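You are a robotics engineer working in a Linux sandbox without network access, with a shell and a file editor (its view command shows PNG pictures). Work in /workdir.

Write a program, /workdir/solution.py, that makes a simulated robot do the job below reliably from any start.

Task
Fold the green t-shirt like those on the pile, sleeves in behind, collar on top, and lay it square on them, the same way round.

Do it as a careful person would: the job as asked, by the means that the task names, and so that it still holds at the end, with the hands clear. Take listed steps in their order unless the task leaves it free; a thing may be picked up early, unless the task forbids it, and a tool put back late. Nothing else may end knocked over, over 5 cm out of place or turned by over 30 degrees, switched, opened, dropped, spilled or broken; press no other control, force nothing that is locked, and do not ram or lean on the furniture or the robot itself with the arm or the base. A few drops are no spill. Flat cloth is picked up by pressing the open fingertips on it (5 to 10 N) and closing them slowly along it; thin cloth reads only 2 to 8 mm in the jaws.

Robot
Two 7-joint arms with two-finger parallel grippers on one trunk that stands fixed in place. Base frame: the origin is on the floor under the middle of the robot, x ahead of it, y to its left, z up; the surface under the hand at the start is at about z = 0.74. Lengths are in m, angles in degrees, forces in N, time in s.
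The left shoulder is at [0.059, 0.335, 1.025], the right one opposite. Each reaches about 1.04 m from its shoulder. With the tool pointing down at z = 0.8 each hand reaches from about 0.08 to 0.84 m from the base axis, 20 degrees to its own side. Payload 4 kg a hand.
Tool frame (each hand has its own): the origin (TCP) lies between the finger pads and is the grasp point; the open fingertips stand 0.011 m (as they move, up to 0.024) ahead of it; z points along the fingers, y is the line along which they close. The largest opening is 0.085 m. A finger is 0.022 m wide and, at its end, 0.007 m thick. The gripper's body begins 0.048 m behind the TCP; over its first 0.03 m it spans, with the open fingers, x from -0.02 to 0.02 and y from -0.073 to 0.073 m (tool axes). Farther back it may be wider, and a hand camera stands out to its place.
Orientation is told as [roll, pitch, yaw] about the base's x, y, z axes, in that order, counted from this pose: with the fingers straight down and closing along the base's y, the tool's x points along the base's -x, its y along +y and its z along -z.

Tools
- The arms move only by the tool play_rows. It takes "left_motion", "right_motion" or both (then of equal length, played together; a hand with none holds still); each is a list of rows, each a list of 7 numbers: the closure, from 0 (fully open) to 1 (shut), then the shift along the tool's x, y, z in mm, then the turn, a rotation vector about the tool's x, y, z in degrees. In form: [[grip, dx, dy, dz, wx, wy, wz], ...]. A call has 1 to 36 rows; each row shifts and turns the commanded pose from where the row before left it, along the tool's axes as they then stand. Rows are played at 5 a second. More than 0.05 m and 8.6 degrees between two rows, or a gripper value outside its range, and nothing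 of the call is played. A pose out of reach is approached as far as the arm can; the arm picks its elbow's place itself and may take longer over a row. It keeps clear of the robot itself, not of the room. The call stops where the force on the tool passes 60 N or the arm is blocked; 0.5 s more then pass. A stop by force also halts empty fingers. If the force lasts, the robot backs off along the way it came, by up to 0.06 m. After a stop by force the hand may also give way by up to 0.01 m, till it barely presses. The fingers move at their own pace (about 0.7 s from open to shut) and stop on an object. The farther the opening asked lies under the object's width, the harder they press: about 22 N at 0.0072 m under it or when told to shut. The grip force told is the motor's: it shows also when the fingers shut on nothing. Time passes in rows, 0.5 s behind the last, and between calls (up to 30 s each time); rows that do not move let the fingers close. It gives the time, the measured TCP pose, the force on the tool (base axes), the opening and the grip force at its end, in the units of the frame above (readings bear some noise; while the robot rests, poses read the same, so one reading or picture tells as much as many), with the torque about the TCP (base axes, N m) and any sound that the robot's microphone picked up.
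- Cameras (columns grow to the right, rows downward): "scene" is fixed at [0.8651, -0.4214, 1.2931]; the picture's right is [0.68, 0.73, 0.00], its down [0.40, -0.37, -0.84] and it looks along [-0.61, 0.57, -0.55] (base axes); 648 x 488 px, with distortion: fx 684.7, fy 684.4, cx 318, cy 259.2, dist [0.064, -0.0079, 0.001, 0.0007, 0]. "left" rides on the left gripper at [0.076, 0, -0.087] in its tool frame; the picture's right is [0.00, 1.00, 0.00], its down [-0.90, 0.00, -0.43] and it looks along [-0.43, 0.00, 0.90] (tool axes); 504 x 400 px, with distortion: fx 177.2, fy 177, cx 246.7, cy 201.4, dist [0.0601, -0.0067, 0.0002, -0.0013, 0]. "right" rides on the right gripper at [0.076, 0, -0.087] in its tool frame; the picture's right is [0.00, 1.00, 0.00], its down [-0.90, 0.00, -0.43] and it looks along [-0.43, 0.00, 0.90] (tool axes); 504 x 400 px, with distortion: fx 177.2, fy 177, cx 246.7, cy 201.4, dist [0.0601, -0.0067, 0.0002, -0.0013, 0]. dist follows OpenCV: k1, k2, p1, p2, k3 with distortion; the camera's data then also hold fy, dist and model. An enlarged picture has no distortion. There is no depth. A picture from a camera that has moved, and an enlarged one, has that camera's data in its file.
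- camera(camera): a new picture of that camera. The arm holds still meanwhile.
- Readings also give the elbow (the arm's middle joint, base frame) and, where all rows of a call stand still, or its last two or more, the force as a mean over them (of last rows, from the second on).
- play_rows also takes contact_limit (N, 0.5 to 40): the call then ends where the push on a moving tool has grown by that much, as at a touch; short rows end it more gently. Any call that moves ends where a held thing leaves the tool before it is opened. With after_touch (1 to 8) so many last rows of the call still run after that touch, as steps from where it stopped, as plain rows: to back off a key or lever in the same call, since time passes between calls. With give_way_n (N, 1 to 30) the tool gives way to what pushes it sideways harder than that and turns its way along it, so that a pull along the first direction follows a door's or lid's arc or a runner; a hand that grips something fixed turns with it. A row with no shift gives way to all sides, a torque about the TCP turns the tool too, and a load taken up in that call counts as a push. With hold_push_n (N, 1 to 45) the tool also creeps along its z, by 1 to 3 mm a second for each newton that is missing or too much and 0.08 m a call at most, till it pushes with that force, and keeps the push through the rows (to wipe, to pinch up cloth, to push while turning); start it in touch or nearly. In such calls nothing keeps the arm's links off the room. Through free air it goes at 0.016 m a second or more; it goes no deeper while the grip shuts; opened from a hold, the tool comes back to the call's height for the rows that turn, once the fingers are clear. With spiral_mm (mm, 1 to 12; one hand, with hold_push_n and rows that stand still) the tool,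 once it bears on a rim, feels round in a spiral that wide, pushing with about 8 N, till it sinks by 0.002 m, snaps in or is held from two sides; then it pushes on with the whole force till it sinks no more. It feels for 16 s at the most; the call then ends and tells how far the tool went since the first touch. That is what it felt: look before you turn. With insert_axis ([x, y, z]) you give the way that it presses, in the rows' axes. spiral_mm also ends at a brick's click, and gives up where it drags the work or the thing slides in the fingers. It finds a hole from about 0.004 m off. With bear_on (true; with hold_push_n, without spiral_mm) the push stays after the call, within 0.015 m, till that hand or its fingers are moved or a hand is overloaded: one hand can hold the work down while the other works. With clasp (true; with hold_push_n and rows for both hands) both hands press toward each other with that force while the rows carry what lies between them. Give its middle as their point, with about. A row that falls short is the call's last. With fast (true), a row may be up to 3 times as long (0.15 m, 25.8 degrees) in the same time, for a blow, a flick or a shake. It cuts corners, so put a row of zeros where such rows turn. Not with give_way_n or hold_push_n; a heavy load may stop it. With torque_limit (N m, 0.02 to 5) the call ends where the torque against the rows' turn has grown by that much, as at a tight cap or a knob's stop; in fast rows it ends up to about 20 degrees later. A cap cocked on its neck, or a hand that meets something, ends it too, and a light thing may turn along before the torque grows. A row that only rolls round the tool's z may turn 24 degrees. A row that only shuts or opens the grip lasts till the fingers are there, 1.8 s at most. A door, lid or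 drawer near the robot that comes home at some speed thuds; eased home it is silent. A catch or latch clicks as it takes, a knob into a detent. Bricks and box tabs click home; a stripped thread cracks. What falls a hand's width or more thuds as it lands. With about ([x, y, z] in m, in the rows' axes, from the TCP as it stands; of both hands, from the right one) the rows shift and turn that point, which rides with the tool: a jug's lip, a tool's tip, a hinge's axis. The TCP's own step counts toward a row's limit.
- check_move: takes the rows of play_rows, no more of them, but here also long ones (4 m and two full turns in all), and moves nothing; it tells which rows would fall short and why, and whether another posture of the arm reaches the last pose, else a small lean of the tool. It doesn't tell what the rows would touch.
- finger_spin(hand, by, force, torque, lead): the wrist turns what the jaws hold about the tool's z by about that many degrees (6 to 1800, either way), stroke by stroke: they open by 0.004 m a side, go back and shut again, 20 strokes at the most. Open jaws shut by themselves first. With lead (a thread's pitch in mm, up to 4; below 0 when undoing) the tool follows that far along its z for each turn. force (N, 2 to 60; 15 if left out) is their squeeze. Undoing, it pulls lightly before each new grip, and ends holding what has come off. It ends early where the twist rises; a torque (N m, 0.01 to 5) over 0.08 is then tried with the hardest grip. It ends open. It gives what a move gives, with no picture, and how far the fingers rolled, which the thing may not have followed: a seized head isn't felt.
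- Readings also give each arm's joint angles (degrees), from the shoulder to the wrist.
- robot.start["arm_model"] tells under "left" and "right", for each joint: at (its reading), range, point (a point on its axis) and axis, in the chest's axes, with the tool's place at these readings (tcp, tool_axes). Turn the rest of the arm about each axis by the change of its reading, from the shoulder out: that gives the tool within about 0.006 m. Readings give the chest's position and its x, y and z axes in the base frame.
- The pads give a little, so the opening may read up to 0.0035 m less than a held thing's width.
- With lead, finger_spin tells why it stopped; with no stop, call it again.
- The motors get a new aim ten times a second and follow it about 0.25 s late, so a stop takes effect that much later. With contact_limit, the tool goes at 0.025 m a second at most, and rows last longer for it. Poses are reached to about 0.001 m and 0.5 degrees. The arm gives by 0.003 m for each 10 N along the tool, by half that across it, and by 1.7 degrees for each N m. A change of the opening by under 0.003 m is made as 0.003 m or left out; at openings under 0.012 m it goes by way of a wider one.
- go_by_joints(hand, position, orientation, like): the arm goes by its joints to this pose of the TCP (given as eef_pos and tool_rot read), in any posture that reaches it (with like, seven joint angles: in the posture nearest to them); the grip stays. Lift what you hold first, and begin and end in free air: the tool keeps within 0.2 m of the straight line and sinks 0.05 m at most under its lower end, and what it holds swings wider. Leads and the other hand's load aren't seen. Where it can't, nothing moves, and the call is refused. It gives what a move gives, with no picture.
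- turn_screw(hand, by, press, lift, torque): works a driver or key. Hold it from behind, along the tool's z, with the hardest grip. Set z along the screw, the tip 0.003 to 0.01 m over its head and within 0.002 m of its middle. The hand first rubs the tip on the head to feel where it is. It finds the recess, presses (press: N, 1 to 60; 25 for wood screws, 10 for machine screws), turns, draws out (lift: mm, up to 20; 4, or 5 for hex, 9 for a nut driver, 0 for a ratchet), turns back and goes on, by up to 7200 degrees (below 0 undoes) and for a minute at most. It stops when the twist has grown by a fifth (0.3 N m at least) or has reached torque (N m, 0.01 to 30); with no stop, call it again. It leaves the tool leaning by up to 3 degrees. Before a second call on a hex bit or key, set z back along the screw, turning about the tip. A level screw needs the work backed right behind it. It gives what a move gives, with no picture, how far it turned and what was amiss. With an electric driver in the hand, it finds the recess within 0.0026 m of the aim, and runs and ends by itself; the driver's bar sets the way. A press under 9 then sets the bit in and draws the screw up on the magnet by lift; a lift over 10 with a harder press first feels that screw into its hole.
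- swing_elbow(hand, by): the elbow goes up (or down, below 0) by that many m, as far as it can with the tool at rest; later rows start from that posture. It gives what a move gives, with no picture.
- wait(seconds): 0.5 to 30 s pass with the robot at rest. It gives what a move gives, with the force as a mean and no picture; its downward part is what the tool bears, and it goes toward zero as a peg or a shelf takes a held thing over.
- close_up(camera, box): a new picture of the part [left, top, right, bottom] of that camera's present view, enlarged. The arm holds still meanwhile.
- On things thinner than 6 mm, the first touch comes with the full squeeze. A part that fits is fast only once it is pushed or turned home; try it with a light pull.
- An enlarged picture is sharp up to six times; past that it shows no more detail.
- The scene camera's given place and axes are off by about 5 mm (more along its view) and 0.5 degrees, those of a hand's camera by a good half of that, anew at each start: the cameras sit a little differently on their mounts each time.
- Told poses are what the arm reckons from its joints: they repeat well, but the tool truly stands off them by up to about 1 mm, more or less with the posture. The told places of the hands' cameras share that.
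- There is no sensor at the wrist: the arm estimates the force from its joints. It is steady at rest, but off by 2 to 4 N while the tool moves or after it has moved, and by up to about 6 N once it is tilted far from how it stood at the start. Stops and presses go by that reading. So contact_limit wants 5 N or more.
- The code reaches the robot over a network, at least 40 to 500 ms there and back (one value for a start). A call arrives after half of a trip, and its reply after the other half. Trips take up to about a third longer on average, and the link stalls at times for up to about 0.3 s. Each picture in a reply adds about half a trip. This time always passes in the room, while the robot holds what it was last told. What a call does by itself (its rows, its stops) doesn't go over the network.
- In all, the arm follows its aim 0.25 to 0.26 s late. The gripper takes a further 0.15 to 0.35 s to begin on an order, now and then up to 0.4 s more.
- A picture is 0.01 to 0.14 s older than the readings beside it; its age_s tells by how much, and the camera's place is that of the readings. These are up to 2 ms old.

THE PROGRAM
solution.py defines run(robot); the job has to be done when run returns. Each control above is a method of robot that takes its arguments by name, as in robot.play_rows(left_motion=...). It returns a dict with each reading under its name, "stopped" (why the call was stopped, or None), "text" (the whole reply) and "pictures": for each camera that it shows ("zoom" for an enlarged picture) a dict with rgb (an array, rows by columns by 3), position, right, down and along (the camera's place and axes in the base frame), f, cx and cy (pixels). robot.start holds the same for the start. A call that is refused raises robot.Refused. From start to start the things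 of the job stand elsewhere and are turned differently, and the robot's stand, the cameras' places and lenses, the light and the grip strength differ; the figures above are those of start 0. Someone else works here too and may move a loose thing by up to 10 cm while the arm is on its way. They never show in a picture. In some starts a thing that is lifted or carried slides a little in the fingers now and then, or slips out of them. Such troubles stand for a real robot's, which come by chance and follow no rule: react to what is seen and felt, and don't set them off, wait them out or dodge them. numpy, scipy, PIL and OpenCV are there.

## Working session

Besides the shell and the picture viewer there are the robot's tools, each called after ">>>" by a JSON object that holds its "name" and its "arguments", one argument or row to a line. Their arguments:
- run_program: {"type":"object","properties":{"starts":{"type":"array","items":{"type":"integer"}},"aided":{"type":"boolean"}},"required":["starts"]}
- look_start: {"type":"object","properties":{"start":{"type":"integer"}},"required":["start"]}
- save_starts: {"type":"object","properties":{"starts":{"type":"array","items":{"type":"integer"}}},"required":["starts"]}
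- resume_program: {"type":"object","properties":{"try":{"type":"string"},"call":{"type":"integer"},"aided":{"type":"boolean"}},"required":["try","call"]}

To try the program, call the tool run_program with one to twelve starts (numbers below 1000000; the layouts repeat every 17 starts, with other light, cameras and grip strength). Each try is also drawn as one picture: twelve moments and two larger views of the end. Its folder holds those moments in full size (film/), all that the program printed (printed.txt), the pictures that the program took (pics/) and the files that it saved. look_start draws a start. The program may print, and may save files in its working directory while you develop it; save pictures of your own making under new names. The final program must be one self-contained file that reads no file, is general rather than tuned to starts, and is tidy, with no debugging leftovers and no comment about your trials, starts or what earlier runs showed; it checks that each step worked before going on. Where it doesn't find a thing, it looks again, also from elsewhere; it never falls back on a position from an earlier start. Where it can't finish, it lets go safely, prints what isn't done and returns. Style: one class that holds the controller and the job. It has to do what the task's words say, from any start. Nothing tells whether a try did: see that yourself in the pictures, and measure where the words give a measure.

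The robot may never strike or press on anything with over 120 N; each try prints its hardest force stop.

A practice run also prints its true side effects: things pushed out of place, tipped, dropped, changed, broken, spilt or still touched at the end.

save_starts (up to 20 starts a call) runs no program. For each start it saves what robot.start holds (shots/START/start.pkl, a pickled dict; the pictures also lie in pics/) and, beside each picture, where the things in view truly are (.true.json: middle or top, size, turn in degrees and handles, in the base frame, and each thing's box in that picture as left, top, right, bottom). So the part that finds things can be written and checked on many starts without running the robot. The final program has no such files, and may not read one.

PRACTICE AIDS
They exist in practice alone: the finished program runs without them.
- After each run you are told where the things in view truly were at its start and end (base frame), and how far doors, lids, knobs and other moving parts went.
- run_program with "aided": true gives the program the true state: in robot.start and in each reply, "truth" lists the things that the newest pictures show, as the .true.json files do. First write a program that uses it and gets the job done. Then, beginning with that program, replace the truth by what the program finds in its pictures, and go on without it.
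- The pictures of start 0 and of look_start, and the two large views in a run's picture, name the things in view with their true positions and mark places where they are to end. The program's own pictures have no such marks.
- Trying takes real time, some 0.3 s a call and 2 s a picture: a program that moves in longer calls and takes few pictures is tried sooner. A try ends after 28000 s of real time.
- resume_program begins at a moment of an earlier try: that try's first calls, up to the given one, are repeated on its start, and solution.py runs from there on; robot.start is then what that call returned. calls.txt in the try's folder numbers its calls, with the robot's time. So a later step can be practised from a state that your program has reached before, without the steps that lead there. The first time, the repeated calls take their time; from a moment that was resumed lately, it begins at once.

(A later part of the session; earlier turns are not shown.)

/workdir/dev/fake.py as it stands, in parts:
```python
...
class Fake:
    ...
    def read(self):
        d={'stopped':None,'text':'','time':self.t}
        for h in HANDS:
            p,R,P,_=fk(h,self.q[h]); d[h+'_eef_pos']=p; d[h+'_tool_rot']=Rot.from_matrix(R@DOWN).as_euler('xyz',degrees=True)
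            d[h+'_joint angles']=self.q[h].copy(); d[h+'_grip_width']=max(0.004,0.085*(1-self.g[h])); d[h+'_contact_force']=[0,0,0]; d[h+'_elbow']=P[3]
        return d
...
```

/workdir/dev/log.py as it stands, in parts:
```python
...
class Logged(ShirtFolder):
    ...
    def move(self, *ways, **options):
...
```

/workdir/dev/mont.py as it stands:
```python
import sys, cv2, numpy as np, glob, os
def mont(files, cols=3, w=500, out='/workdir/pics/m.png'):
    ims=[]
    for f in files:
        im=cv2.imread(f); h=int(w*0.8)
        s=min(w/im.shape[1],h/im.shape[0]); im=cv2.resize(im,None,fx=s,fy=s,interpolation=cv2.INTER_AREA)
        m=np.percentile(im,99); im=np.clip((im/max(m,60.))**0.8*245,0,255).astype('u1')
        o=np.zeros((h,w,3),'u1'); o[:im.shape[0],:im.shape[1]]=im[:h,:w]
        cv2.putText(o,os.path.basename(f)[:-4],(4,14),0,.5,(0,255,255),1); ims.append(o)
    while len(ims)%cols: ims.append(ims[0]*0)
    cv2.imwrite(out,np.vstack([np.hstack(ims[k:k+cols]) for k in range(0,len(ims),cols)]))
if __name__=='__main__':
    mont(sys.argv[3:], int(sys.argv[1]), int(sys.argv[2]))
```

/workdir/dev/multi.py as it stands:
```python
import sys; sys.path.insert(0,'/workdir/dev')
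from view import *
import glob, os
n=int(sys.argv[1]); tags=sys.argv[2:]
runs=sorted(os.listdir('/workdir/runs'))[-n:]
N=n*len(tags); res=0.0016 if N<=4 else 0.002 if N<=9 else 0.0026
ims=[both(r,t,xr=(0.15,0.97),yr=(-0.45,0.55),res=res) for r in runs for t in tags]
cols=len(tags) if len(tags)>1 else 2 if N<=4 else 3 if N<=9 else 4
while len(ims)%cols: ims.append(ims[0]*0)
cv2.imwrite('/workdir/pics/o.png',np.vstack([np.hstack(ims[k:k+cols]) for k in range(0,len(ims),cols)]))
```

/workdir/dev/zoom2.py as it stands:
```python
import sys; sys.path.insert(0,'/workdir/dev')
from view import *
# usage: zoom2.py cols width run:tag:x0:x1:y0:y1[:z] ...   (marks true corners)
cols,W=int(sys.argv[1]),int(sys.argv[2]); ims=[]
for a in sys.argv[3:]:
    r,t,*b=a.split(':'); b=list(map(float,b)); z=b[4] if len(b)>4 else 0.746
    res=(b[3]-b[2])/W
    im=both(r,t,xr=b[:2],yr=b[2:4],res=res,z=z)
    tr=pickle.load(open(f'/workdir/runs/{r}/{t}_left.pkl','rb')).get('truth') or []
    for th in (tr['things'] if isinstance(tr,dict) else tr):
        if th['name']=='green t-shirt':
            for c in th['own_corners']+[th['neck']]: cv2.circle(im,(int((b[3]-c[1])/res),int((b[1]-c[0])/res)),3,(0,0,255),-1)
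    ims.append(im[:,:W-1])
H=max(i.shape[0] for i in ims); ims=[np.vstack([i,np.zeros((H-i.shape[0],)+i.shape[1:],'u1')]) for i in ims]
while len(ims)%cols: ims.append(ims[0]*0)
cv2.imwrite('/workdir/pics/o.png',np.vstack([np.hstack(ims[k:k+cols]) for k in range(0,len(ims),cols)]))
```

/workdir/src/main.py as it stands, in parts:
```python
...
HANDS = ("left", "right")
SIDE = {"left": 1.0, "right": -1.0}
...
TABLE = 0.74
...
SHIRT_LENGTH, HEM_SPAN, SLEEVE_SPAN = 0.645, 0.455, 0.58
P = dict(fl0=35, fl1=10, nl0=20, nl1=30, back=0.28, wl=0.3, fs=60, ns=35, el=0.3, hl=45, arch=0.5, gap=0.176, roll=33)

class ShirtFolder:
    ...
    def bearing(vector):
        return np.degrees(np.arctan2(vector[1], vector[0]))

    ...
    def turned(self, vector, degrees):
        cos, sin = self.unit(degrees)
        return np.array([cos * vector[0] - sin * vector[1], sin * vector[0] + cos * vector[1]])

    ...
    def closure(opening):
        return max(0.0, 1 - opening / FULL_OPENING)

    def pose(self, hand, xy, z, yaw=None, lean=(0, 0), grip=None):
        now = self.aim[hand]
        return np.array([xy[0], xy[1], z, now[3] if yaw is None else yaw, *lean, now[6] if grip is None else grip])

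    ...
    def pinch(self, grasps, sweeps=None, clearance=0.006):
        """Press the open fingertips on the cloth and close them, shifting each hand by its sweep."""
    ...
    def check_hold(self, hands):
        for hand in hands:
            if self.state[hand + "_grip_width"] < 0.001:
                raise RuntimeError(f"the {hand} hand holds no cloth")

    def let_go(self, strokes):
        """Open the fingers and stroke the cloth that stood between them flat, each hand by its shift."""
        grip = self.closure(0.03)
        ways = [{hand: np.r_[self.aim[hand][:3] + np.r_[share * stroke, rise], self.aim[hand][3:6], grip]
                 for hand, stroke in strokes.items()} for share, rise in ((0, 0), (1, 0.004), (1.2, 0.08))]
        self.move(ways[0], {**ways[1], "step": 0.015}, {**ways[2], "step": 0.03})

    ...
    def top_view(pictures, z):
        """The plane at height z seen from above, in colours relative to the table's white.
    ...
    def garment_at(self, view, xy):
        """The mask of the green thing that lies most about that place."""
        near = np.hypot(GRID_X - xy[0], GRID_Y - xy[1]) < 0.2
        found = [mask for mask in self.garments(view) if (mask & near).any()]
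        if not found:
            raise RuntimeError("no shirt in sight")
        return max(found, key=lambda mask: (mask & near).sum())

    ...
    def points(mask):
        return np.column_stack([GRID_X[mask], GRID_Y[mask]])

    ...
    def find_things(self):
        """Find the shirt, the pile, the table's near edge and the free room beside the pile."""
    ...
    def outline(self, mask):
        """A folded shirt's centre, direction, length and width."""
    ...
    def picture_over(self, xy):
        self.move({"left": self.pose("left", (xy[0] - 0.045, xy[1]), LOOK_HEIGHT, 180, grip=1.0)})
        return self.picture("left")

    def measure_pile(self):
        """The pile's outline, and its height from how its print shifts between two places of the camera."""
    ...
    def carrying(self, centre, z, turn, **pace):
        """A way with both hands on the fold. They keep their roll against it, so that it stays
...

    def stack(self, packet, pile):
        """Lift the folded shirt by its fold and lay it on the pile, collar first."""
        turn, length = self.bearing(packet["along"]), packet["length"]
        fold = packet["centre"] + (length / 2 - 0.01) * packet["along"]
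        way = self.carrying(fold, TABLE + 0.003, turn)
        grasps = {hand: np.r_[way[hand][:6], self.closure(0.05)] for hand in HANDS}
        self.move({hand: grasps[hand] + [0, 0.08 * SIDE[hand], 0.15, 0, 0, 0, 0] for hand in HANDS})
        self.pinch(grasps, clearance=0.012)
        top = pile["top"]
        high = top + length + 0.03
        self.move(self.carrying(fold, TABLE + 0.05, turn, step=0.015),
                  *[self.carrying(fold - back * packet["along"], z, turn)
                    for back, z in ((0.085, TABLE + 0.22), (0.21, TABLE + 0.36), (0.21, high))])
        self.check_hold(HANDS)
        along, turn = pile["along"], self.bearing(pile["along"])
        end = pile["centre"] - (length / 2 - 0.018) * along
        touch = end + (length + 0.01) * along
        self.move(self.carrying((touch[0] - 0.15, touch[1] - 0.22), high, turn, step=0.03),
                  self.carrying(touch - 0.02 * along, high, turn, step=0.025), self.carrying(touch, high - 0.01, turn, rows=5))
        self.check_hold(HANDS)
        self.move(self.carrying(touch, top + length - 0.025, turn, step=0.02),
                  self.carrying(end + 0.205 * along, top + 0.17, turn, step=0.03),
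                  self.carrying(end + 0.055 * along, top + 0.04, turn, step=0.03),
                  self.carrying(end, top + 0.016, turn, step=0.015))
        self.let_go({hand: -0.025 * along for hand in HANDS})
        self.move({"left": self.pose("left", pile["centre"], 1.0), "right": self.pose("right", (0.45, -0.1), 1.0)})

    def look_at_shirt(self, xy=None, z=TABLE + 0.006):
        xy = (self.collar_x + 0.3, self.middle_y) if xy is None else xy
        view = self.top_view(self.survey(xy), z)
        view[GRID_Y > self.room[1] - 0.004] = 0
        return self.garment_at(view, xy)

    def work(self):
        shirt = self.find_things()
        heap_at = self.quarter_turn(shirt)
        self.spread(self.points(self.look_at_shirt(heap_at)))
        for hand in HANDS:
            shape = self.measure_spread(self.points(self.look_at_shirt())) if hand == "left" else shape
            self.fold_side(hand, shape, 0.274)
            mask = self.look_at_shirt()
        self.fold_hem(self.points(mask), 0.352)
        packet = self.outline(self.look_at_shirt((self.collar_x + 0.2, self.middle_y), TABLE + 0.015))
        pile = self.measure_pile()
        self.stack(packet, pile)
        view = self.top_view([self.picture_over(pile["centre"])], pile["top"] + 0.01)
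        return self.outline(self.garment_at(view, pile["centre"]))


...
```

>>> {"name": "run_program", "arguments": {
  "starts": [7,12,2,16],
  "aided": true
}}

```text
start 7: the program crashed; ended at 66 s after 21 calls; force stops 0; side effects: crew shirt is still touched; picture: runs/015_start7/film.png
truly, at the start (base frame, m): green t-shirt middle [0.538, -0.135, 0.753], its own corners (two of the hem, then the upper outer ends) [[0.718, -0.372, 0.742], [0.747, 0.051, 0.741], [0.43, 0.129, 0.75], [0.414, -0.359, 0.778]], the middle of its top edge [0.402, -0.115, 0.742], 46% lying open; folded green t-shirt middle [0.523, 0.326, 0.769], turned -89.0 degrees; folded green t-shirt middle [0.541, 0.331, 0.749], turned -91.0 degrees; small martini glass middle [0.667, -0.495, 0.796], turned 90.0 degrees
truly, at the end (base frame, m): green t-shirt middle [0.913, 0.002, 0.959], its own corners (two of the hem, then the upper outer ends) [[0.977, -0.042, 0.977], [0.818, 0.003, 1.402], [1.04, 0.025, 0.889], [0.771, -0.02, 0.75]], the middle of its top edge [1.008, 0.025, 0.742], 10% lying open
Traceback (most recent call last):
  File "solution.py", line 615, in run
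    Logged(robot).work()
    ~~~~~~~~~~~~~~~~~~^^
  File "solution.py", line 552, in work
    self.spread(self.points(self.look_at_shirt(heap_at)))
    ~~~~~~~~~~~^^^^^^^^^^^^^^^^^^^^^^^^^^^^^^^^^^^^^^^^^^
  File "solution.py", line 402, in spread
    self.move(self.shifted(HANDS, (0, 0, 0.05), step=0.02), self.pair(high, 1.08, 90, HEM_SPAN - 0.01, yaws),
    ~~~~~~~~~^^^^^^^^^^^^^^^^^^^^^^^^^^^^^^^^^^^^^^^^^^^^^^^^^^^^^^^^^^^^^^^^^^^^^^^^^^^^^^^^^^^^^^^^^^^^^^^^
  File "solution.py", line 588, in move
    return super().move(*ways, **options)
           ~~~~~~~~~~~~^^^^^^^^^^^^^^^^^^
  File "solution.py", line 152, in move
    raise RuntimeError(self.state["stopped"] or "an arm fell short of its way")
RuntimeError: stopped in row 20 (left hand): the held thing left the tool; the commanded pose is now the measured one

start 12: the program crashed; ended at 101 s after 32 calls; force stops 0; side effects: crew pile tipped; crew pile was pushed out of place; crew pile is still touched; crew shirt is still touched; crew pile does not stay where it was left; picture: runs/015_start12/film.png
truly, at the start (base frame, m): green t-shirt middle [0.556, 0.074, 0.753], its own corners (two of the hem, then the upper outer ends) [[0.743, -0.158, 0.742], [0.757, 0.263, 0.741], [0.44, 0.333, 0.751], [0.438, -0.154, 0.778]], the middle of its top edge [0.42, 0.09, 0.742], 45% lying open; folded green t-shirt middle [0.523, 0.526, 0.769], turned -89.0 degrees; folded green t-shirt middle [0.54, 0.531, 0.749], turned -91.0 degrees; small martini glass middle [0.667, -0.295, 0.796], turned 90.0 degrees; napkin middle [0.479, -0.395, 0.74], its own corners [[0.345, -0.259, 0.741], [0.341, -0.519, 0.742], [0.604, -0.526, 0.741], [0.608, -0.266, 0.741]], 100% lying open; carafe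 stopper middle [0.66, -0.368, 0.758], turned 90.0 degrees
truly, at the end (base frame, m): green t-shirt middle [0.626, 0.105, 0.744], its own corners (two of the hem, then the upper outer ends) [[0.983, 0.297, 0.769], [0.916, -0.138, 0.754], [0.42, -0.211, 0.752], [0.442, 0.327, 0.752]], the middle of its top edge [0.316, 0.134, 0.742], 89% lying open; folded green t-shirt middle [0.524, 0.526, 0.772], turned -89.0 degrees; folded green t-shirt middle [0.541, 0.531, 0.749], turned -91.0 degrees; laundry basket middle [0.88, 0.54, 0.777], turned -90.0 degrees
Traceback (most recent call last):
  File "solution.py", line 615, in run
    Logged(robot).work()
    ~~~~~~~~~~~~~~~~~~^^
  File "solution.py", line 555, in work
    self.fold_side(hand, shape, 0.274)
    ~~~~~~~~~~~~~~^^^^^^^^^^^^^^^^^^^^
  File "solution.py", line 440, in fold_side
    self.pinch(grasps, sweeps)
    ~~~~~~~~~~^^^^^^^^^^^^^^^^
  File "solution.py", line 217, in pinch
    self.move(self.above(grasps, 0.05), self.above(grasps, clearance, step=0.025))
    ~~~~~~~~~^^^^^^^^^^^^^^^^^^^^^^^^^^^^^^^^^^^^^^^^^^^^^^^^^^^^^^^^^^^^^^^^^^^^^
  File "solution.py", line 588, in move
    return super().move(*ways, **options)
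           ~~~~~~~~~~~~^^^^^^^^^^^^^^^^^^
  File "solution.py", line 152, in move
    raise RuntimeError(self.state["stopped"] or "an arm fell short of its way")
RuntimeError: an arm fell short of its way

start 2: the program ran to its end; ended at 245 s after 79 calls; force stops 0; side effects: none; picture: runs/015_start2/film.png
truly, at the start (base frame, m): green t-shirt middle [0.42, -0.125, 0.753], its own corners (two of the hem, then the upper outer ends) [[0.603, -0.36, 0.742], [0.624, 0.061, 0.741], [0.308, 0.136, 0.751], [0.298, -0.352, 0.777]], the middle of its top edge [0.284, -0.107, 0.742], 45% lying open; small martini glass middle [0.567, -0.495, 0.796], turned 90.0 degrees; carafe stopper middle [0.56, -0.568, 0.758], turned 90.0 degrees; atomiser cap middle [0.56, -0.622, 0.764], turned 90.0 degrees; small holder middle [0.56, -0.596, 0.746], turned -90.0 degrees; napkin middle [0.378, -0.595, 0.74], its own corners [[0.245, -0.459, 0.741], [0.241, -0.719, 0.742], [0.504, -0.726, 0.741], [0.508, -0.466, 0.741]], 100% lying open; folded green t-shirt middle [0.409, 0.329, 0.769], turned -88.0 degrees; folded green t-shirt middle [0.425, 0.336, 0.749], turned -90.0 degrees; copper cup middle [0.567, -0.696, 0.761], turned 90.0 degrees
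truly, at the end (base frame, m): green t-shirt middle [0.411, 0.331, 0.789], its own corners (two of the hem, then the upper outer ends) [[0.477, 0.438, 0.786], [0.492, 0.196, 0.777], [0.583, 0.207, 0.775], [0.52, 0.339, 0.788]], the middle of its top edge [0.603, 0.367, 0.749], 35% lying open

start 16: the program crashed; ended at 81 s after 21 calls; force stops 0; side effects: none; picture: runs/015_start16/film.png
truly, at the start (base frame, m): green t-shirt middle [0.404, 0.101, 0.753], its own corners (two of the hem, then the upper outer ends) [[0.599, -0.124, 0.742], [0.599, 0.296, 0.741], [0.279, 0.355, 0.752], [0.294, -0.132, 0.776]], the middle of its top edge [0.267, 0.111, 0.743], 45% lying open; folded green t-shirt middle [0.415, 0.533, 0.769], turned -89.0 degrees; folded green t-shirt middle [0.432, 0.538, 0.749], turned -92.0 degrees; laundry basket middle [0.78, 0.54, 0.777], turned -90.0 degrees; small martini glass middle [0.567, -0.295, 0.796], turned 90.0 degrees
truly, at the end (base frame, m): green t-shirt middle [0.585, 0.1, 0.746], its own corners (two of the hem, then the upper outer ends) [[0.889, 0.318, 0.744], [0.87, -0.138, 0.755], [0.374, -0.207, 0.752], [0.48, 0.348, 0.761]], the middle of its top edge [0.306, 0.13, 0.744], 82% lying open; laundry basket middle [0.78, 0.54, 0.777], turned -90.0 degrees
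Traceback (most recent call last):
  File "solution.py", line 615, in run
    Logged(robot).work()
    ~~~~~~~~~~~~~~~~~~^^
  File "solution.py", line 552, in work
    self.spread(self.points(self.look_at_shirt(heap_at)))
    ~~~~~~~~~~~^^^^^^^^^^^^^^^^^^^^^^^^^^^^^^^^^^^^^^^^^^
  File "solution.py", line 410, in spread
    self.let_go({hand: np.array([0.04, 0]) for hand in HANDS})
    ~~~~~~~~~~~^^^^^^^^^^^^^^^^^^^^^^^^^^^^^^^^^^^^^^^^^^^^^^^
  File "solution.py", line 234, in let_go
    self.move(ways[0], {**ways[1], "step": 0.015}, {**ways[2], "step": 0.03})
    ~~~~~~~~~^^^^^^^^^^^^^^^^^^^^^^^^^^^^^^^^^^^^^^^^^^^^^^^^^^^^^^^^^^^^^^^^
  File "solution.py", line 588, in move
    return super().move(*ways, **options)
           ~~~~~~~~~~~~^^^^^^^^^^^^^^^^^^
  File "solution.py", line 152, in move
    raise RuntimeError(self.state["stopped"] or "an arm fell short of its way")
RuntimeError: stopped in row 7 (left hand): the arm was blocked (hand on something outside); the commanded pose is now the measured one
```

```bash
cd /workdir; python3 dev/multi.py 4 v3 v4 v6 v7; sed -n '/view 3/,$p' runs/015_start7/log.txt | cut -c1-170; tail -7 runs/015_start16/log.txt | cut -c1-170;  sed -n '/view 3/,$p' runs/015_start12/log.txt | cut -c1-330
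```

```text
  view 3 own [[0.327, 0.076, 0.742], [0.803, 0.066, 0.752], [0.796, -0.152, 0.741], [0.324, -0.199, 0.741]] neck [0.542, -0.121, 0.742] mid [0.551, -0.099, 0.756] top 0.8
spread t=51.6 real=236  
     L [0.358 0.091 0.841] [285   0   0] F [0.6, -2.2, 1.8] w0.0452 [  51   24   16  114  -10   42 -134]
     R [0.784 0.078 0.844] [-125   15   20] F [0.5, 0.6, 0.6] w0.0452 [23 69 -7 28 -6 62 32]
pinch t=53.2 real=242  
     L [0.357 0.091 0.746] [285   0   0] F [1.0, -2.2, 1.3] w0.0452 [  47   36   11  120  -16   25 -128]
     R [0.785 0.079 0.75 ] [-125   14   19] F [0.8, 0.3, 1.5] w0.0452 [23 76 -8 28 -6 56 34]
pinch t=61.7 real=321  
     L [0.359 0.09  0.744] [285   0   0] F [2.5, -1.2, 6.9] w0.0071 [  46   37   11  119  -16   25 -127]
     R [0.787 0.083 0.748] [-125   14   19] F [-2.3, 0.8, 7.2] w0.0051 [24 77 -7 26 -6 57 33]
spread t=66.3 real=364 stopped in row 20 (left hand): the held thing left the tool; the commanded pose is now the measured one 
     L [0.386 0.037 1.397] [280  26 -24] F [-0.6, -3.7, 0.9] w0.0000 [  56    3   18   42   -3  100 -140]
     R [0.826 0.004 1.394] [-130   63   28] F [2.0, 0.1, -0.1] w0.0031 [23 36 -2 27  1 48 26]
     R [ 0.27  -0.159  1.399] [-215   30   25] F [1.1, 5.0, -0.8] w0.0032 [ 24 -20  -3  61  -9 100 -67]
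spread t=78.2 real=412  
     L [0.884 0.296 0.757] [195  19  -1] F [-0.5, -2.8, 1.0] w0.0055 [  7  75  25  27 -27  61 -10]
     R [ 0.886 -0.155  0.758] [-215   22    5] F [-0.4, 5.0, -1.9] w0.0028 [ 11  76  -1  25   0  56 -46]
let_go t=80.8 real=428 stopped in row 7 (left hand): the arm was blocked (hand on something outside); the commanded pose is now the measured one 
     L [0.927 0.3   0.804] [195  29  -1] F [-1.4, 0.7, 1.7] w0.0297 [  8  71  26  33 -30  50  -7]
     R [ 0.933 -0.162  0.835] [-215   32    6] F [2.4, 0.4, 0.3] w0.0299 [ 11  71   0  27   0  50 -46]
  view 3 own [[0.334, 0.118, 0.744], [0.802, 0.119, 0.752], [0.811, -0.129, 0.741], [0.335, -0.154, 0.741]] neck [0.562, -0.091, 0.744] mid [0.563, -0.059, 0.755] top 0.795
spread t=48.7 real=229  
     L [0.36  0.134 0.839] [285   0   0] F [-1.5, 0.0, -0.5] w0.0448 [  41   22   10  119   -5   40 -133]
     R [0.785 0.13  0.845] [-125   18   24] F [-1.1, -0.3, -0.1] w0.0452 [26 70 -8 28 -6 56 30]
pinch t=50.3 real=234  
     L [0.36  0.134 0.746] [285   0   0] F [-1.6, -0.8, 1.5] w0.0448 [  38   35    7  123  -11   23 -127]
     R [0.785 0.128 0.751] [-125   17   23] F [-2.6, -1.8, -1.0] w0.0452 [25 76 -9 29 -6 49 32]
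pinch t=59.1 real=307  
     L [0.361 0.133 0.745] [285   1   0] F [1.0, -0.9, 6.6] w0.0079 [  38   35    7  124  -11   22 -128]
     R [0.788 0.136 0.748] [-125   17   23] F [-4.0, 1.6, 8.0] w0.0029 [26 79 -8 24 -6 52 32]
spread t=69.3 real=387  
     L [0.314 0.295 1.4  ] [195  40  -6] F [0.9, -5.3, 0.2] w0.0043 [ 46 -23   6  62  22 104 -42]
     R [ 0.316 -0.158  1.399] [-215   31   22] F [-1.1, 4.9, 0.1] w0.0029 [ 32 -15   0  58  -2  99 -68]
spread t=74.6 real=426  
     L [0.929 0.296 0.758] [195  28  -2] F [-1.5, -3.1, 1.2] w0.0043 [  9  77  35  30 -41  51  -5]
     R [ 0.929 -0.156  0.757] [-215   30    6] F [-0.5, 4.3, -0.5] w0.0029 [ 12  77   6  27  -8  45 -43]
let_go t=77.5 real=447  
     L [0.978 0.303 0.829] [195  38  -1] F [0.6, -0.9, 1.7] w0.0304 [  8  75  35  26 -40  46  -6]
     R [ 0.978 -0.163  0.833] [-215   41    7] F [-1.1, -0.2, -0.7] w0.0295 [ 11  74   6  28  -8  37 -43]
survey t=82.2 real=453  
     L [0.596 0.269 1.147] [90  6  0] F [0.6, 0.2, 0.1] w0.0000 [ 19  29  28  47 -14 100  92]
     R [ 0.596 -0.13   1.147] [-90   8   3] F [-0.3, 0.0, 0.6] w0.0000 [ 16  33 -12  40   8 100  66]
  view 4 own [[0.964, 0.314, 0.774], [0.916, -0.138, 0.754], [0.42, -0.211, 0.752], [0.443, 0.326, 0.754]] neck [0.316, 0.134, 0.742] mid [0.626, 0.105, 0.744] top 0.779
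  == measure_spread {'middle': [0.728, 0.099], 'along': [0.999, -0.054], 'across': [0.054, 0.999], 'width': 0.459, 'hem': {'left': [0.997, 0.31], 'right': [0.934, -0.134]}, 'sleeve': {'left': [0.438, 0.392], 'right': [0.43, -0.215]}}
fold_side t=89.0 real=461  
     L [0.981 0.312 0.848] [177  43  -2] F [1.9, -2.3, 0.8] w0.0364 [  2  68   6  38 -12  31   9]
     R [0.428 0.103 0.848] [-133    9   10] F [-1.0, -1.2, 0.0] w0.0364 [47 36 -4 93  4 38 -6]
fold_side t=99.9 real=471  
     L [0.982 0.311 0.807] [177  43  -2] F [0.9, -0.5, 0.1] w0.0364 [-12  80 -55  37  72  38 -25]
     R [0.444 0.382 0.807] [-133   31   32] F [-1.3, -1.3, 1.9] w0.0364 [ 59  58 -17  75  86  25 -90]
pinch t=101.3 real=476  
     L [0.982 0.31  0.754] [177  43  -2] F [1.1, 0.4, 4.4] w0.0364 [-12  84 -54  37  76  34 -28]
     R [0.438 0.394 0.778] [-132   30   35] F [-6.9, 1.8, 24.0] w0.0396 [  61   61  -12   75   98   21 -105]
```

View /workdir/pics/o.png

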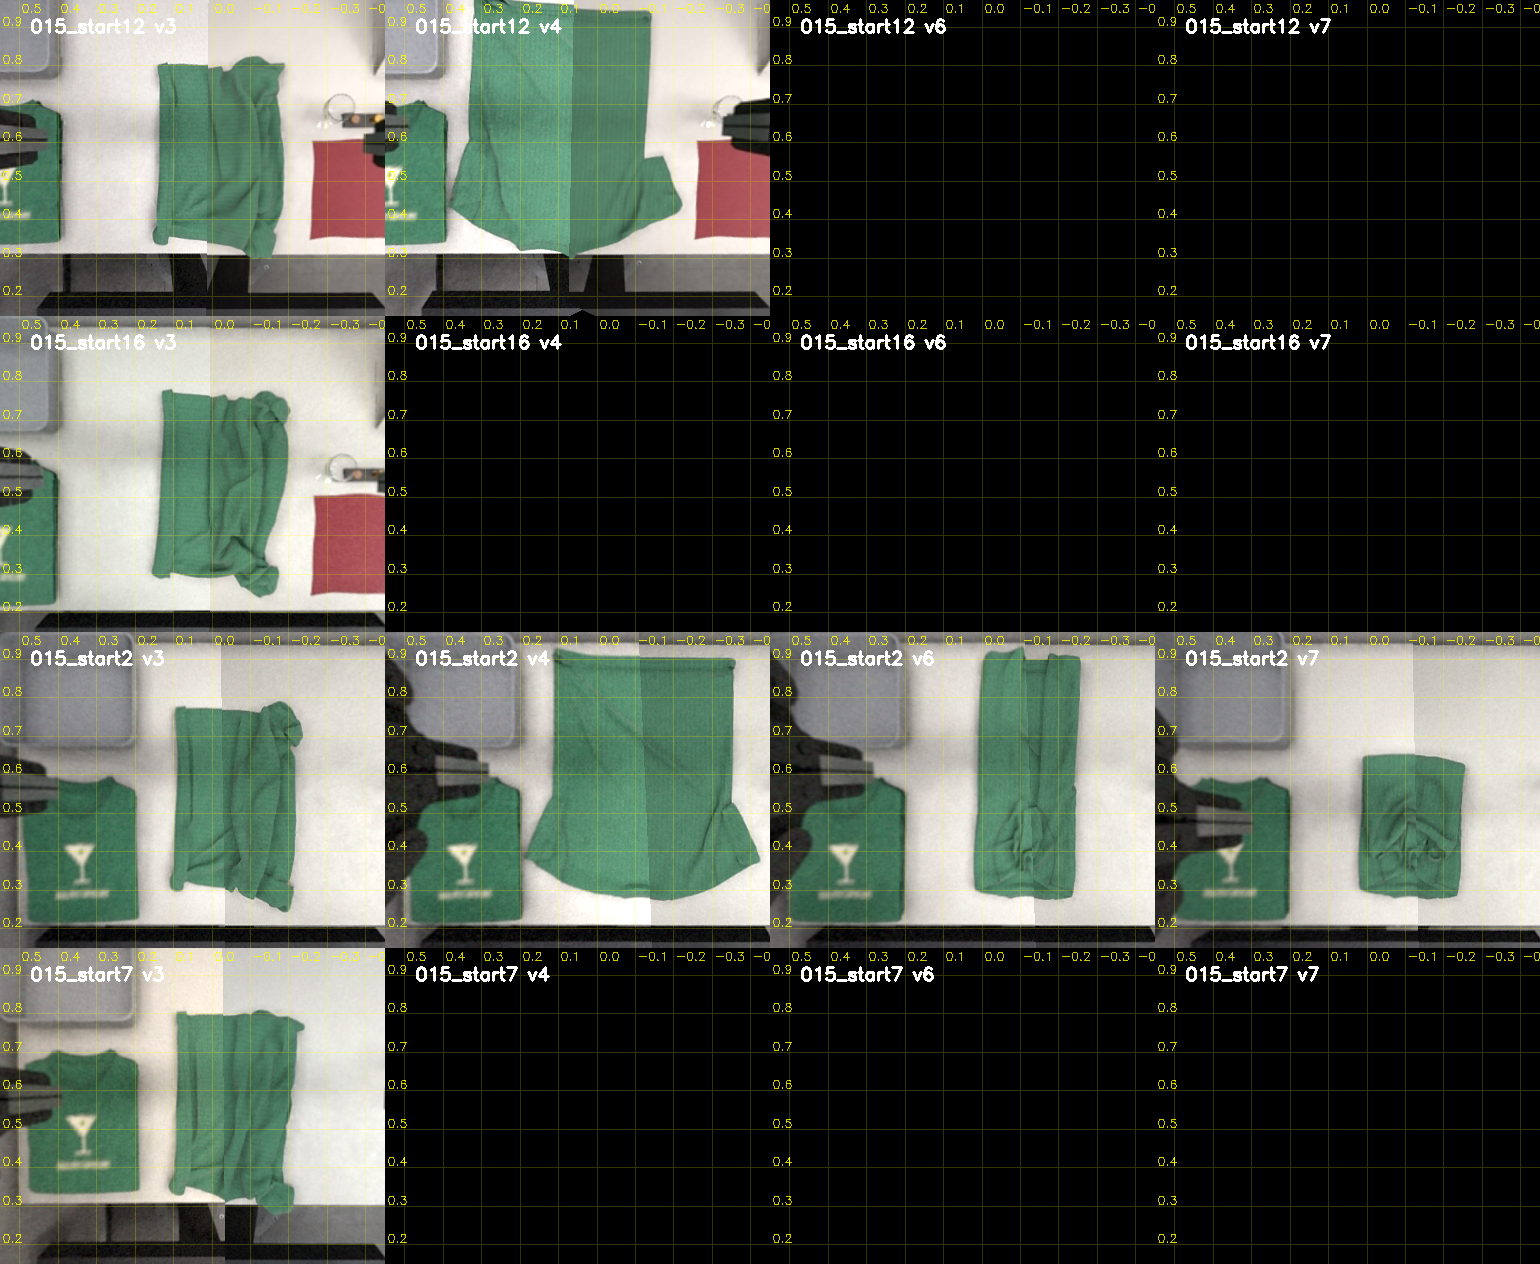

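```bash
cd /workdir; python3 dev/zoom2.py 4 380 015_start2:v6:0.25:0.95:-0.3:0.12:0.755 015_start2:v7:0.22:0.7:-0.3:0.12:0.765 015_start2:v9:0.15:0.65:0.12:0.54:0.779 015_start2:v10:0.15:0.65:0.12:0.54:0.795; cp pics/o.png pics/o1.png; ls runs/015_start2/pics/*scene.png; python3 dev/mont.py 4 400 $(ls runs/015_start2/pics/*scene.png | tail -4); sed -n '/view 6/,$p' runs/015_start2/log.txt | cut -c1-200 | grep -v "^pinch\|^picture_over"
```

```text
runs/015_start2/pics/000_scene.png
runs/015_start2/pics/095_scene.png
runs/015_start2/pics/097_scene.png
runs/015_start2/pics/099_scene.png
  view 6 own [[0.886, -0.108, 0.765], [0.887, -0.173, 0.752], [0.373, -0.101, 0.78], [0.369, -0.138, 0.749]] neck [0.281, -0.111, 0.742] mid [0.573, -0.119, 0.749] top 0.785
fold_hem t=178.6 real=662  
     L [ 0.913 -0.026  0.868] [133  32 -32] F [-0.8, -0.7, 0.8] w0.0483 [ 12  73 -14  26 -14  43  42]
     R [ 0.903 -0.222  0.868] [-127   26   32] F [1.9, -1.5, 3.0] w0.0479 [ -8  72 -16  26 -21  60  67]
     L [ 0.912 -0.026  0.757] [134  31 -32] F [-1.1, -0.8, 0.1] w0.0483 [ 12  82 -17  28 -16  34  48]
     R [ 0.904 -0.222  0.758] [-127   24   32] F [3.2, 0.1, 2.4] w0.0479 [ -8  81 -17  25 -22  56  72]
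     L [ 0.9   -0.046  0.755] [134  30 -32] F [-0.7, -0.1, 3.5] w0.0019 [ 14  81 -15  28 -15  35  44]
     R [ 0.888 -0.202  0.753] [-127   24   32] F [0.6, -0.5, 4.9] w0.0027 [ -8  78 -18  34 -22  50  72]
turn_flap t=189.1 real=740  
     L [ 0.391 -0.03   0.77 ] [ 44 -32 -30] F [-0.8, -2.1, 0.3] w0.0019 [ -2  66 -45  86  -1  54 110]
     R [ 0.394 -0.187  0.771] [-57 -22  33] F [-1.3, 0.4, 0.5] w0.0023 [-27  55 -36 104  -5  50 126]
let_go t=191.4 real=753  
     L [ 0.363 -0.     0.853] [ 43 -32 -30] F [-1.2, -1.9, -0.2] w0.0300 [ -8  55 -49  93  -3  58 108]
     R [ 0.359 -0.212  0.851] [-57 -21  33] F [1.3, -0.1, 0.7] w0.0296 [-35  42 -40 110  -9  58 127]
survey t=194.7 real=755  
     L [0.451 0.071 1.146] [90  1 -1] F [-0.1, -0.5, 0.0] w0.0000 [ 16  24 -30  57  12 100  48]
     R [ 0.45  -0.33   1.146] [-90   0   0] F [0.0, -0.2, 0.2] w0.0000 [-23  13 -32  71   7  98  84]
  view 7 own [[0.425, -0.079, 0.764], [0.401, -0.169, 0.78], [0.375, -0.102, 0.781], [0.369, -0.139, 0.749]] neck [0.282, -0.111, 0.742] mid [0.477, -0.117, 0.754] top 0.812
  == outline {'centre': [0.468, -0.115], 'along': [0.999, -0.036], 'length': 0.361, 'width': 0.26}
     L [0.352 0.221 1.146] [180   0   0] F [-0.4, -0.9, -0.2] w0.0000 [ 21   0   1  84   0  96 -20]
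     R [ 0.45  -0.33   1.146] [-90   0   0] F [0.2, -1.1, 0.7] w0.0000 [-23  13 -32  71   7  98  84]
  view 8 own [[0.425, -0.079, 0.764], [0.401, -0.169, 0.78], [0.375, -0.102, 0.781], [0.369, -0.139, 0.749]] neck [0.282, -0.111, 0.742] mid [0.477, -0.117, 0.754] top 0.812
     L [0.355 0.348 1.147] [180   0   0] F [-1.3, 0.1, -0.5] w0.0000 [10 -3 13 86  1 96  3]
     R [ 0.45  -0.33   1.146] [-90   0   0] F [0.6, -0.7, 0.0] w0.0000 [-23  13 -32  71   7  98  84]
  view 9 own [[0.425, -0.079, 0.764], [0.401, -0.169, 0.78], [0.375, -0.102, 0.781], [0.369, -0.139, 0.749]] neck [0.282, -0.111, 0.742] mid [0.477, -0.117, 0.754] top 0.812
  == outline {'centre': [0.405, 0.341], 'along': [1.0, 0.013], 'length': 0.351, 'width': 0.272}
  == measure_pile {'centre': [0.405, 0.341], 'along': [1.0, 0.013], 'length': 0.351, 'width': 0.272, 'top': 0.776}
stack t=206.9 real=772  
     L [0.642 0.048 0.891] [88  0  0] F [-0.3, -1.0, -0.2] w0.0502 [24 54 -5 46  5 81 64]
     R [ 0.635 -0.289  0.892] [-92   1  33] F [0.7, 0.6, 1.7] w0.0505 [-30  51 -33  69  -8  68  98]
     L [ 0.641 -0.032  0.756] [88  0  0] F [0.1, -0.7, -0.1] w0.0502 [30 67 -5 42  5 71 58]
     R [ 0.635 -0.208  0.755] [-92   1  33] F [1.8, 0.0, 3.2] w0.0509 [-22  61 -32  78  -7  47  98]
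     L [ 0.642 -0.036  0.75 ] [88  0  0] F [-0.5, -2.2, 6.7] w0.0061 [30 68 -5 41  5 71 58]
     R [ 0.637 -0.206  0.754] [-92   2  33] F [1.2, -1.1, 8.1] w0.0034 [-22  62 -32  78  -7  46  98]
stack t=221.2 real=890  
     L [ 0.431 -0.027  1.16 ] [88  5 -4] F [-0.8, -0.4, -1.6] w0.0057 [39 25 -9 50  4 99 46]
     R [ 0.427 -0.201  1.164] [-92   1  33] F [-0.6, -0.1, -0.2] w0.0030 [-45  11 -46  82 -25  90  88]
stack t=228.3 real=971  
     L [0.613 0.432 1.156] [91 10  0] F [-0.3, -1.1, -0.5] w0.0057 [-10  30   4  43  -4  98 102]
     R [0.614 0.256 1.156] [-82  23  34] F [2.9, 0.3, 1.4] w0.0030 [ 35  45 -31  32  18  64  48]
stack t=234.3 real=1037  
     L [0.241 0.426 0.794] [91 -9 -5] F [2.5, -1.5, 5.0] w0.0053 [-24  22   5 138  -3  31 121]
     R [0.246 0.252 0.794] [-89   0  33] F [3.8, -0.9, 3.6] w0.0034 [ 50  44 -22 107   7   1  21]
let_go t=237.5 real=1063  
     L [0.211 0.427 0.871] [91 -6 -3] F [-0.7, -1.3, -0.5] w0.0304 [-26   3   6 138   0  46 122]
     R [0.212 0.25  0.868] [-89  -1  33] F [0.7, -0.3, 1.6] w0.0304 [ 52  34 -24 106   4  12  18]
stack t=240.2 real=1065  
     L [0.405 0.34  1.   ] [91  0  0] F [-0.3, 0.2, 0.1] w0.0304 [ -9   7  -9 103   1  70  90]
     R [ 0.45  -0.1    1.001] [-89   0   0] F [1.1, 0.6, -0.4] w0.0304 [ 13  23 -26  84  10  75  51]
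     L [0.36  0.341 1.146] [180   0   0] F [-0.6, 0.3, -0.2] w0.0000 [-8 -2 -5 85  0 96  3]
     R [ 0.45 -0.1   1.  ] [-89   0   0] F [1.2, 0.3, -1.0] w0.0304 [ 13  23 -26  84  10  75  51]
  view 10 own [[0.477, 0.438, 0.786], [0.492, 0.196, 0.777], [0.583, 0.207, 0.775], [0.52, 0.339, 0.788]] neck [0.603, 0.367, 0.749] mid [0.411, 0.331, 0.789] top 0.817
  == outline {'centre': [0.41, 0.339], 'along': [1.0, -0.001], 'length': 0.392, 'width': 0.32}
```

View /workdir/pics/o1.png

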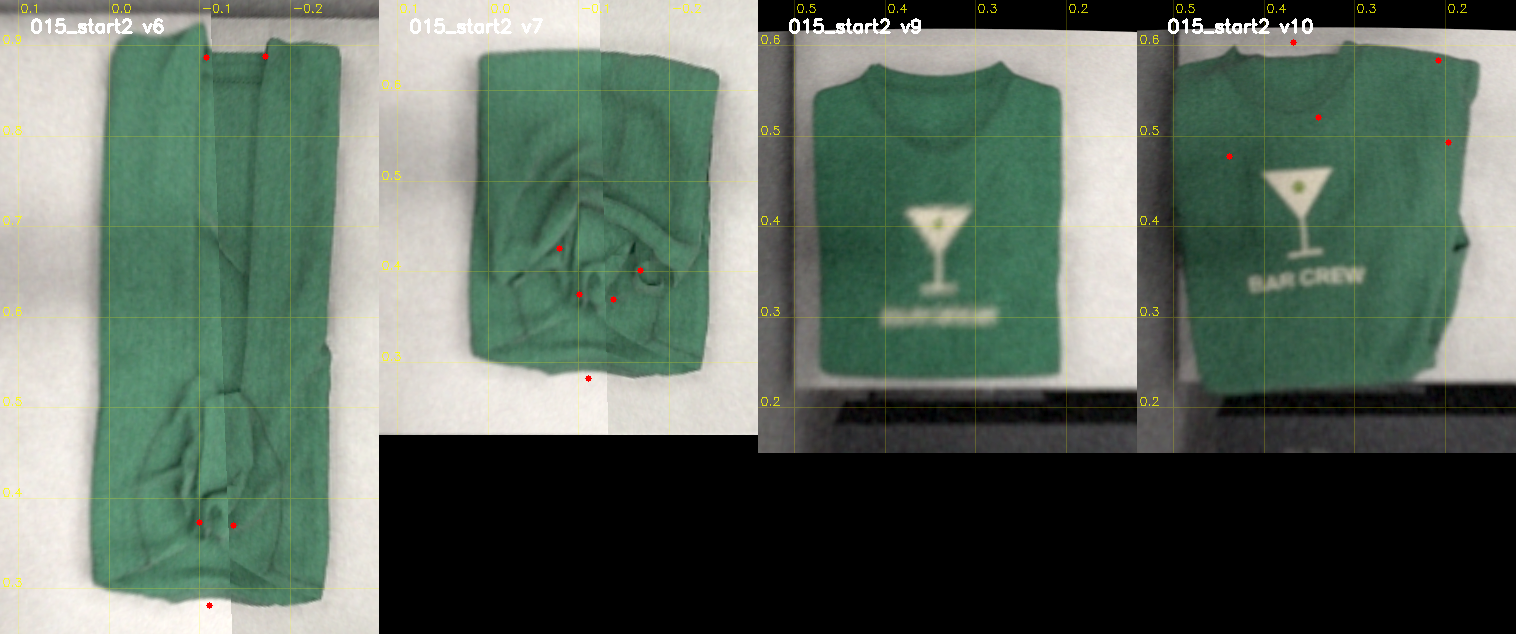

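View /workdir/pics/m.png

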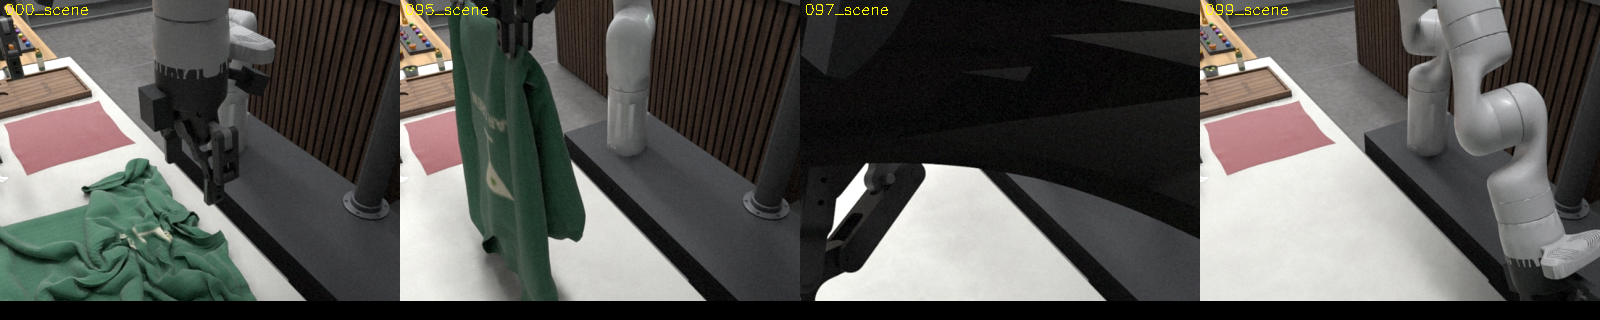

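```bash
cd /workdir; python3 - <<'E'
s=open('src/main.py').read()
a=s.index("    def stack("); b=s.index("    def look_at_shirt(")
s=s[:a]+'''    def edge_at(self, points, middle, along, aside):
        """How far the shape reaches along that direction, in a lane that far left of its middle."""
        lane = np.abs((points - middle) @ self.turned(along, 90) - aside) < 0.012
        if not lane.any():
            raise RuntimeError("the shirt has not the shape it should have")
        return ((points[lane] - middle) @ along).max()

    def stack(self, mask, pile):
        """Lift the folded shirt by its fold and lay it on the pile, collar first."""
        packet, depth = self.outline(mask), P["depth"]
        along, turn = packet["along"], self.bearing(packet["along"])
        reach = min(self.edge_at(self.points(mask), packet["centre"], along, side * P["gap"] / 2) for side in (1, -1))
        held, hang = packet["centre"] + (reach - depth) * along, packet["length"] / 2 + reach - depth
        sweep = -(depth + 0.018) / 2 * along
        way = self.carrying(held - sweep, TABLE + 0.003, turn)
        grasps = {hand: np.r_[way[hand][:6], self.closure(depth + 0.018)] for hand in HANDS}
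        self.move({hand: grasps[hand] + [0, 0.08 * SIDE[hand], 0.15, 0, 0, 0, 0] for hand in HANDS})
        self.pinch(grasps, {hand: sweep for hand in HANDS}, clearance=0.012)
        top = pile["top"]
        high = top + hang + 0.035
        self.move(self.carrying(held, TABLE + 0.05, turn, step=0.015),
                  *[self.carrying(held - back * along, z, turn)
                    for back, z in ((0.085, TABLE + 0.2), (0.19, TABLE + hang), (0.19, high))])
        self.check_hold(HANDS)
        along, turn = pile["along"], self.bearing(pile["along"])
        end = pile["centre"] - (packet["length"] / 2 - depth + 0.004) * along
        touch = end + (hang + P["over"]) * along
        self.move(self.carrying((touch[0] - 0.15, touch[1] - 0.22), high, turn, step=0.03),
                  self.carrying(touch - 0.02 * along, high, turn, step=0.025), self.carrying(touch, high - 0.01, turn, rows=5))
        self.check_hold(HANDS)
        self.move(self.carrying(touch, top + hang - 0.015, turn, step=0.02),
                  self.carrying(end + 0.58 * hang * along, top + 0.49 * hang, turn, step=0.03),
                  self.carrying(end + 0.055 * along, top + 0.04, turn, step=0.03),
                  self.carrying(end, top + 0.016, turn, step=0.015))
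        self.let_go({hand: -0.03 * along for hand in HANDS})
        self.move({"left": self.pose("left", pile["centre"], 1.0), "right": self.pose("right", (0.45, -0.1), 1.0)})

'''+s[b:]
s=s.replace('''        packet = self.outline(self.look_at_shirt((self.collar_x + 0.2, self.middle_y), TABLE + 0.015))
''','''        packet = self.look_at_shirt((self.collar_x + 0.2, self.middle_y), TABLE + 0.015)
''')
s=s.replace("gap=0.176, roll=33)","gap=0.135, roll=38, depth=0.042, over=0.01)")
open('src/main.py','w').write(s)
E
cat > dev/res_stack.py <<'E'

def run(robot):
    k = Logged(robot)
    k.find_things()
    packet = k.look_at_shirt((k.collar_x + 0.2, k.middle_y), TABLE + 0.015)
    pile = k.measure_pile()
    k.stack(packet, pile)
    view = k.top_view([k.picture_over(pile["centre"])], pile["top"] + 0.018)
    k.outline(k.garment_at(view, pile["centre"]))
E
cat src/main.py dev/log.py dev/res_stack.py > solution.py; sed -n 58,68p runs/015_start2/calls.txt
```

```text
58 191.4 s play_rows
59 194.7 s play_rows
60 196.5 s go_by_joints
61 196.8 s camera
62 197.2 s camera
63 200.8 s play_rows
64 201.0 s camera
65 202.8 s play_rows
66 203.1 s camera
67 206.9 s play_rows
68 208.8 s play_rows
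```

>>> {"name": "resume_program", "arguments": {
  "try": "015_start2",
  "call": 62,
  "aided": true
}}

```text
start 2: the program ran to its end; ended at 252 s after 26 calls; force stops 0; side effects: none; picture: runs/016_start2/film.png
truly, at the start (base frame, m): green t-shirt middle [0.42, -0.125, 0.753], its own corners (two of the hem, then the upper outer ends) [[0.603, -0.36, 0.742], [0.624, 0.061, 0.741], [0.308, 0.136, 0.751], [0.298, -0.352, 0.777]], the middle of its top edge [0.284, -0.107, 0.742], 45% lying open; small martini glass middle [0.567, -0.495, 0.796], turned 90.0 degrees; carafe stopper middle [0.56, -0.568, 0.758], turned 90.0 degrees; atomiser cap middle [0.56, -0.622, 0.764], turned 90.0 degrees; small holder middle [0.56, -0.596, 0.746], turned -90.0 degrees; napkin middle [0.378, -0.595, 0.74], its own corners [[0.245, -0.459, 0.741], [0.241, -0.719, 0.742], [0.504, -0.726, 0.741], [0.508, -0.466, 0.741]], 100% lying open; folded green t-shirt middle [0.409, 0.329, 0.769], turned -88.0 degrees; folded green t-shirt middle [0.425, 0.336, 0.749], turned -90.0 degrees; copper cup middle [0.567, -0.696, 0.761], turned 90.0 degrees
truly, at the end (base frame, m): green t-shirt middle [0.404, 0.336, 0.793], its own corners (two of the hem, then the upper outer ends) [[0.495, 0.419, 0.781], [0.508, 0.243, 0.781], [0.531, 0.298, 0.785], [0.521, 0.317, 0.793]], the middle of its top edge [0.549, 0.316, 0.781], 27% lying open; folded green t-shirt middle [0.409, 0.338, 0.769], turned -90.0 degrees
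```

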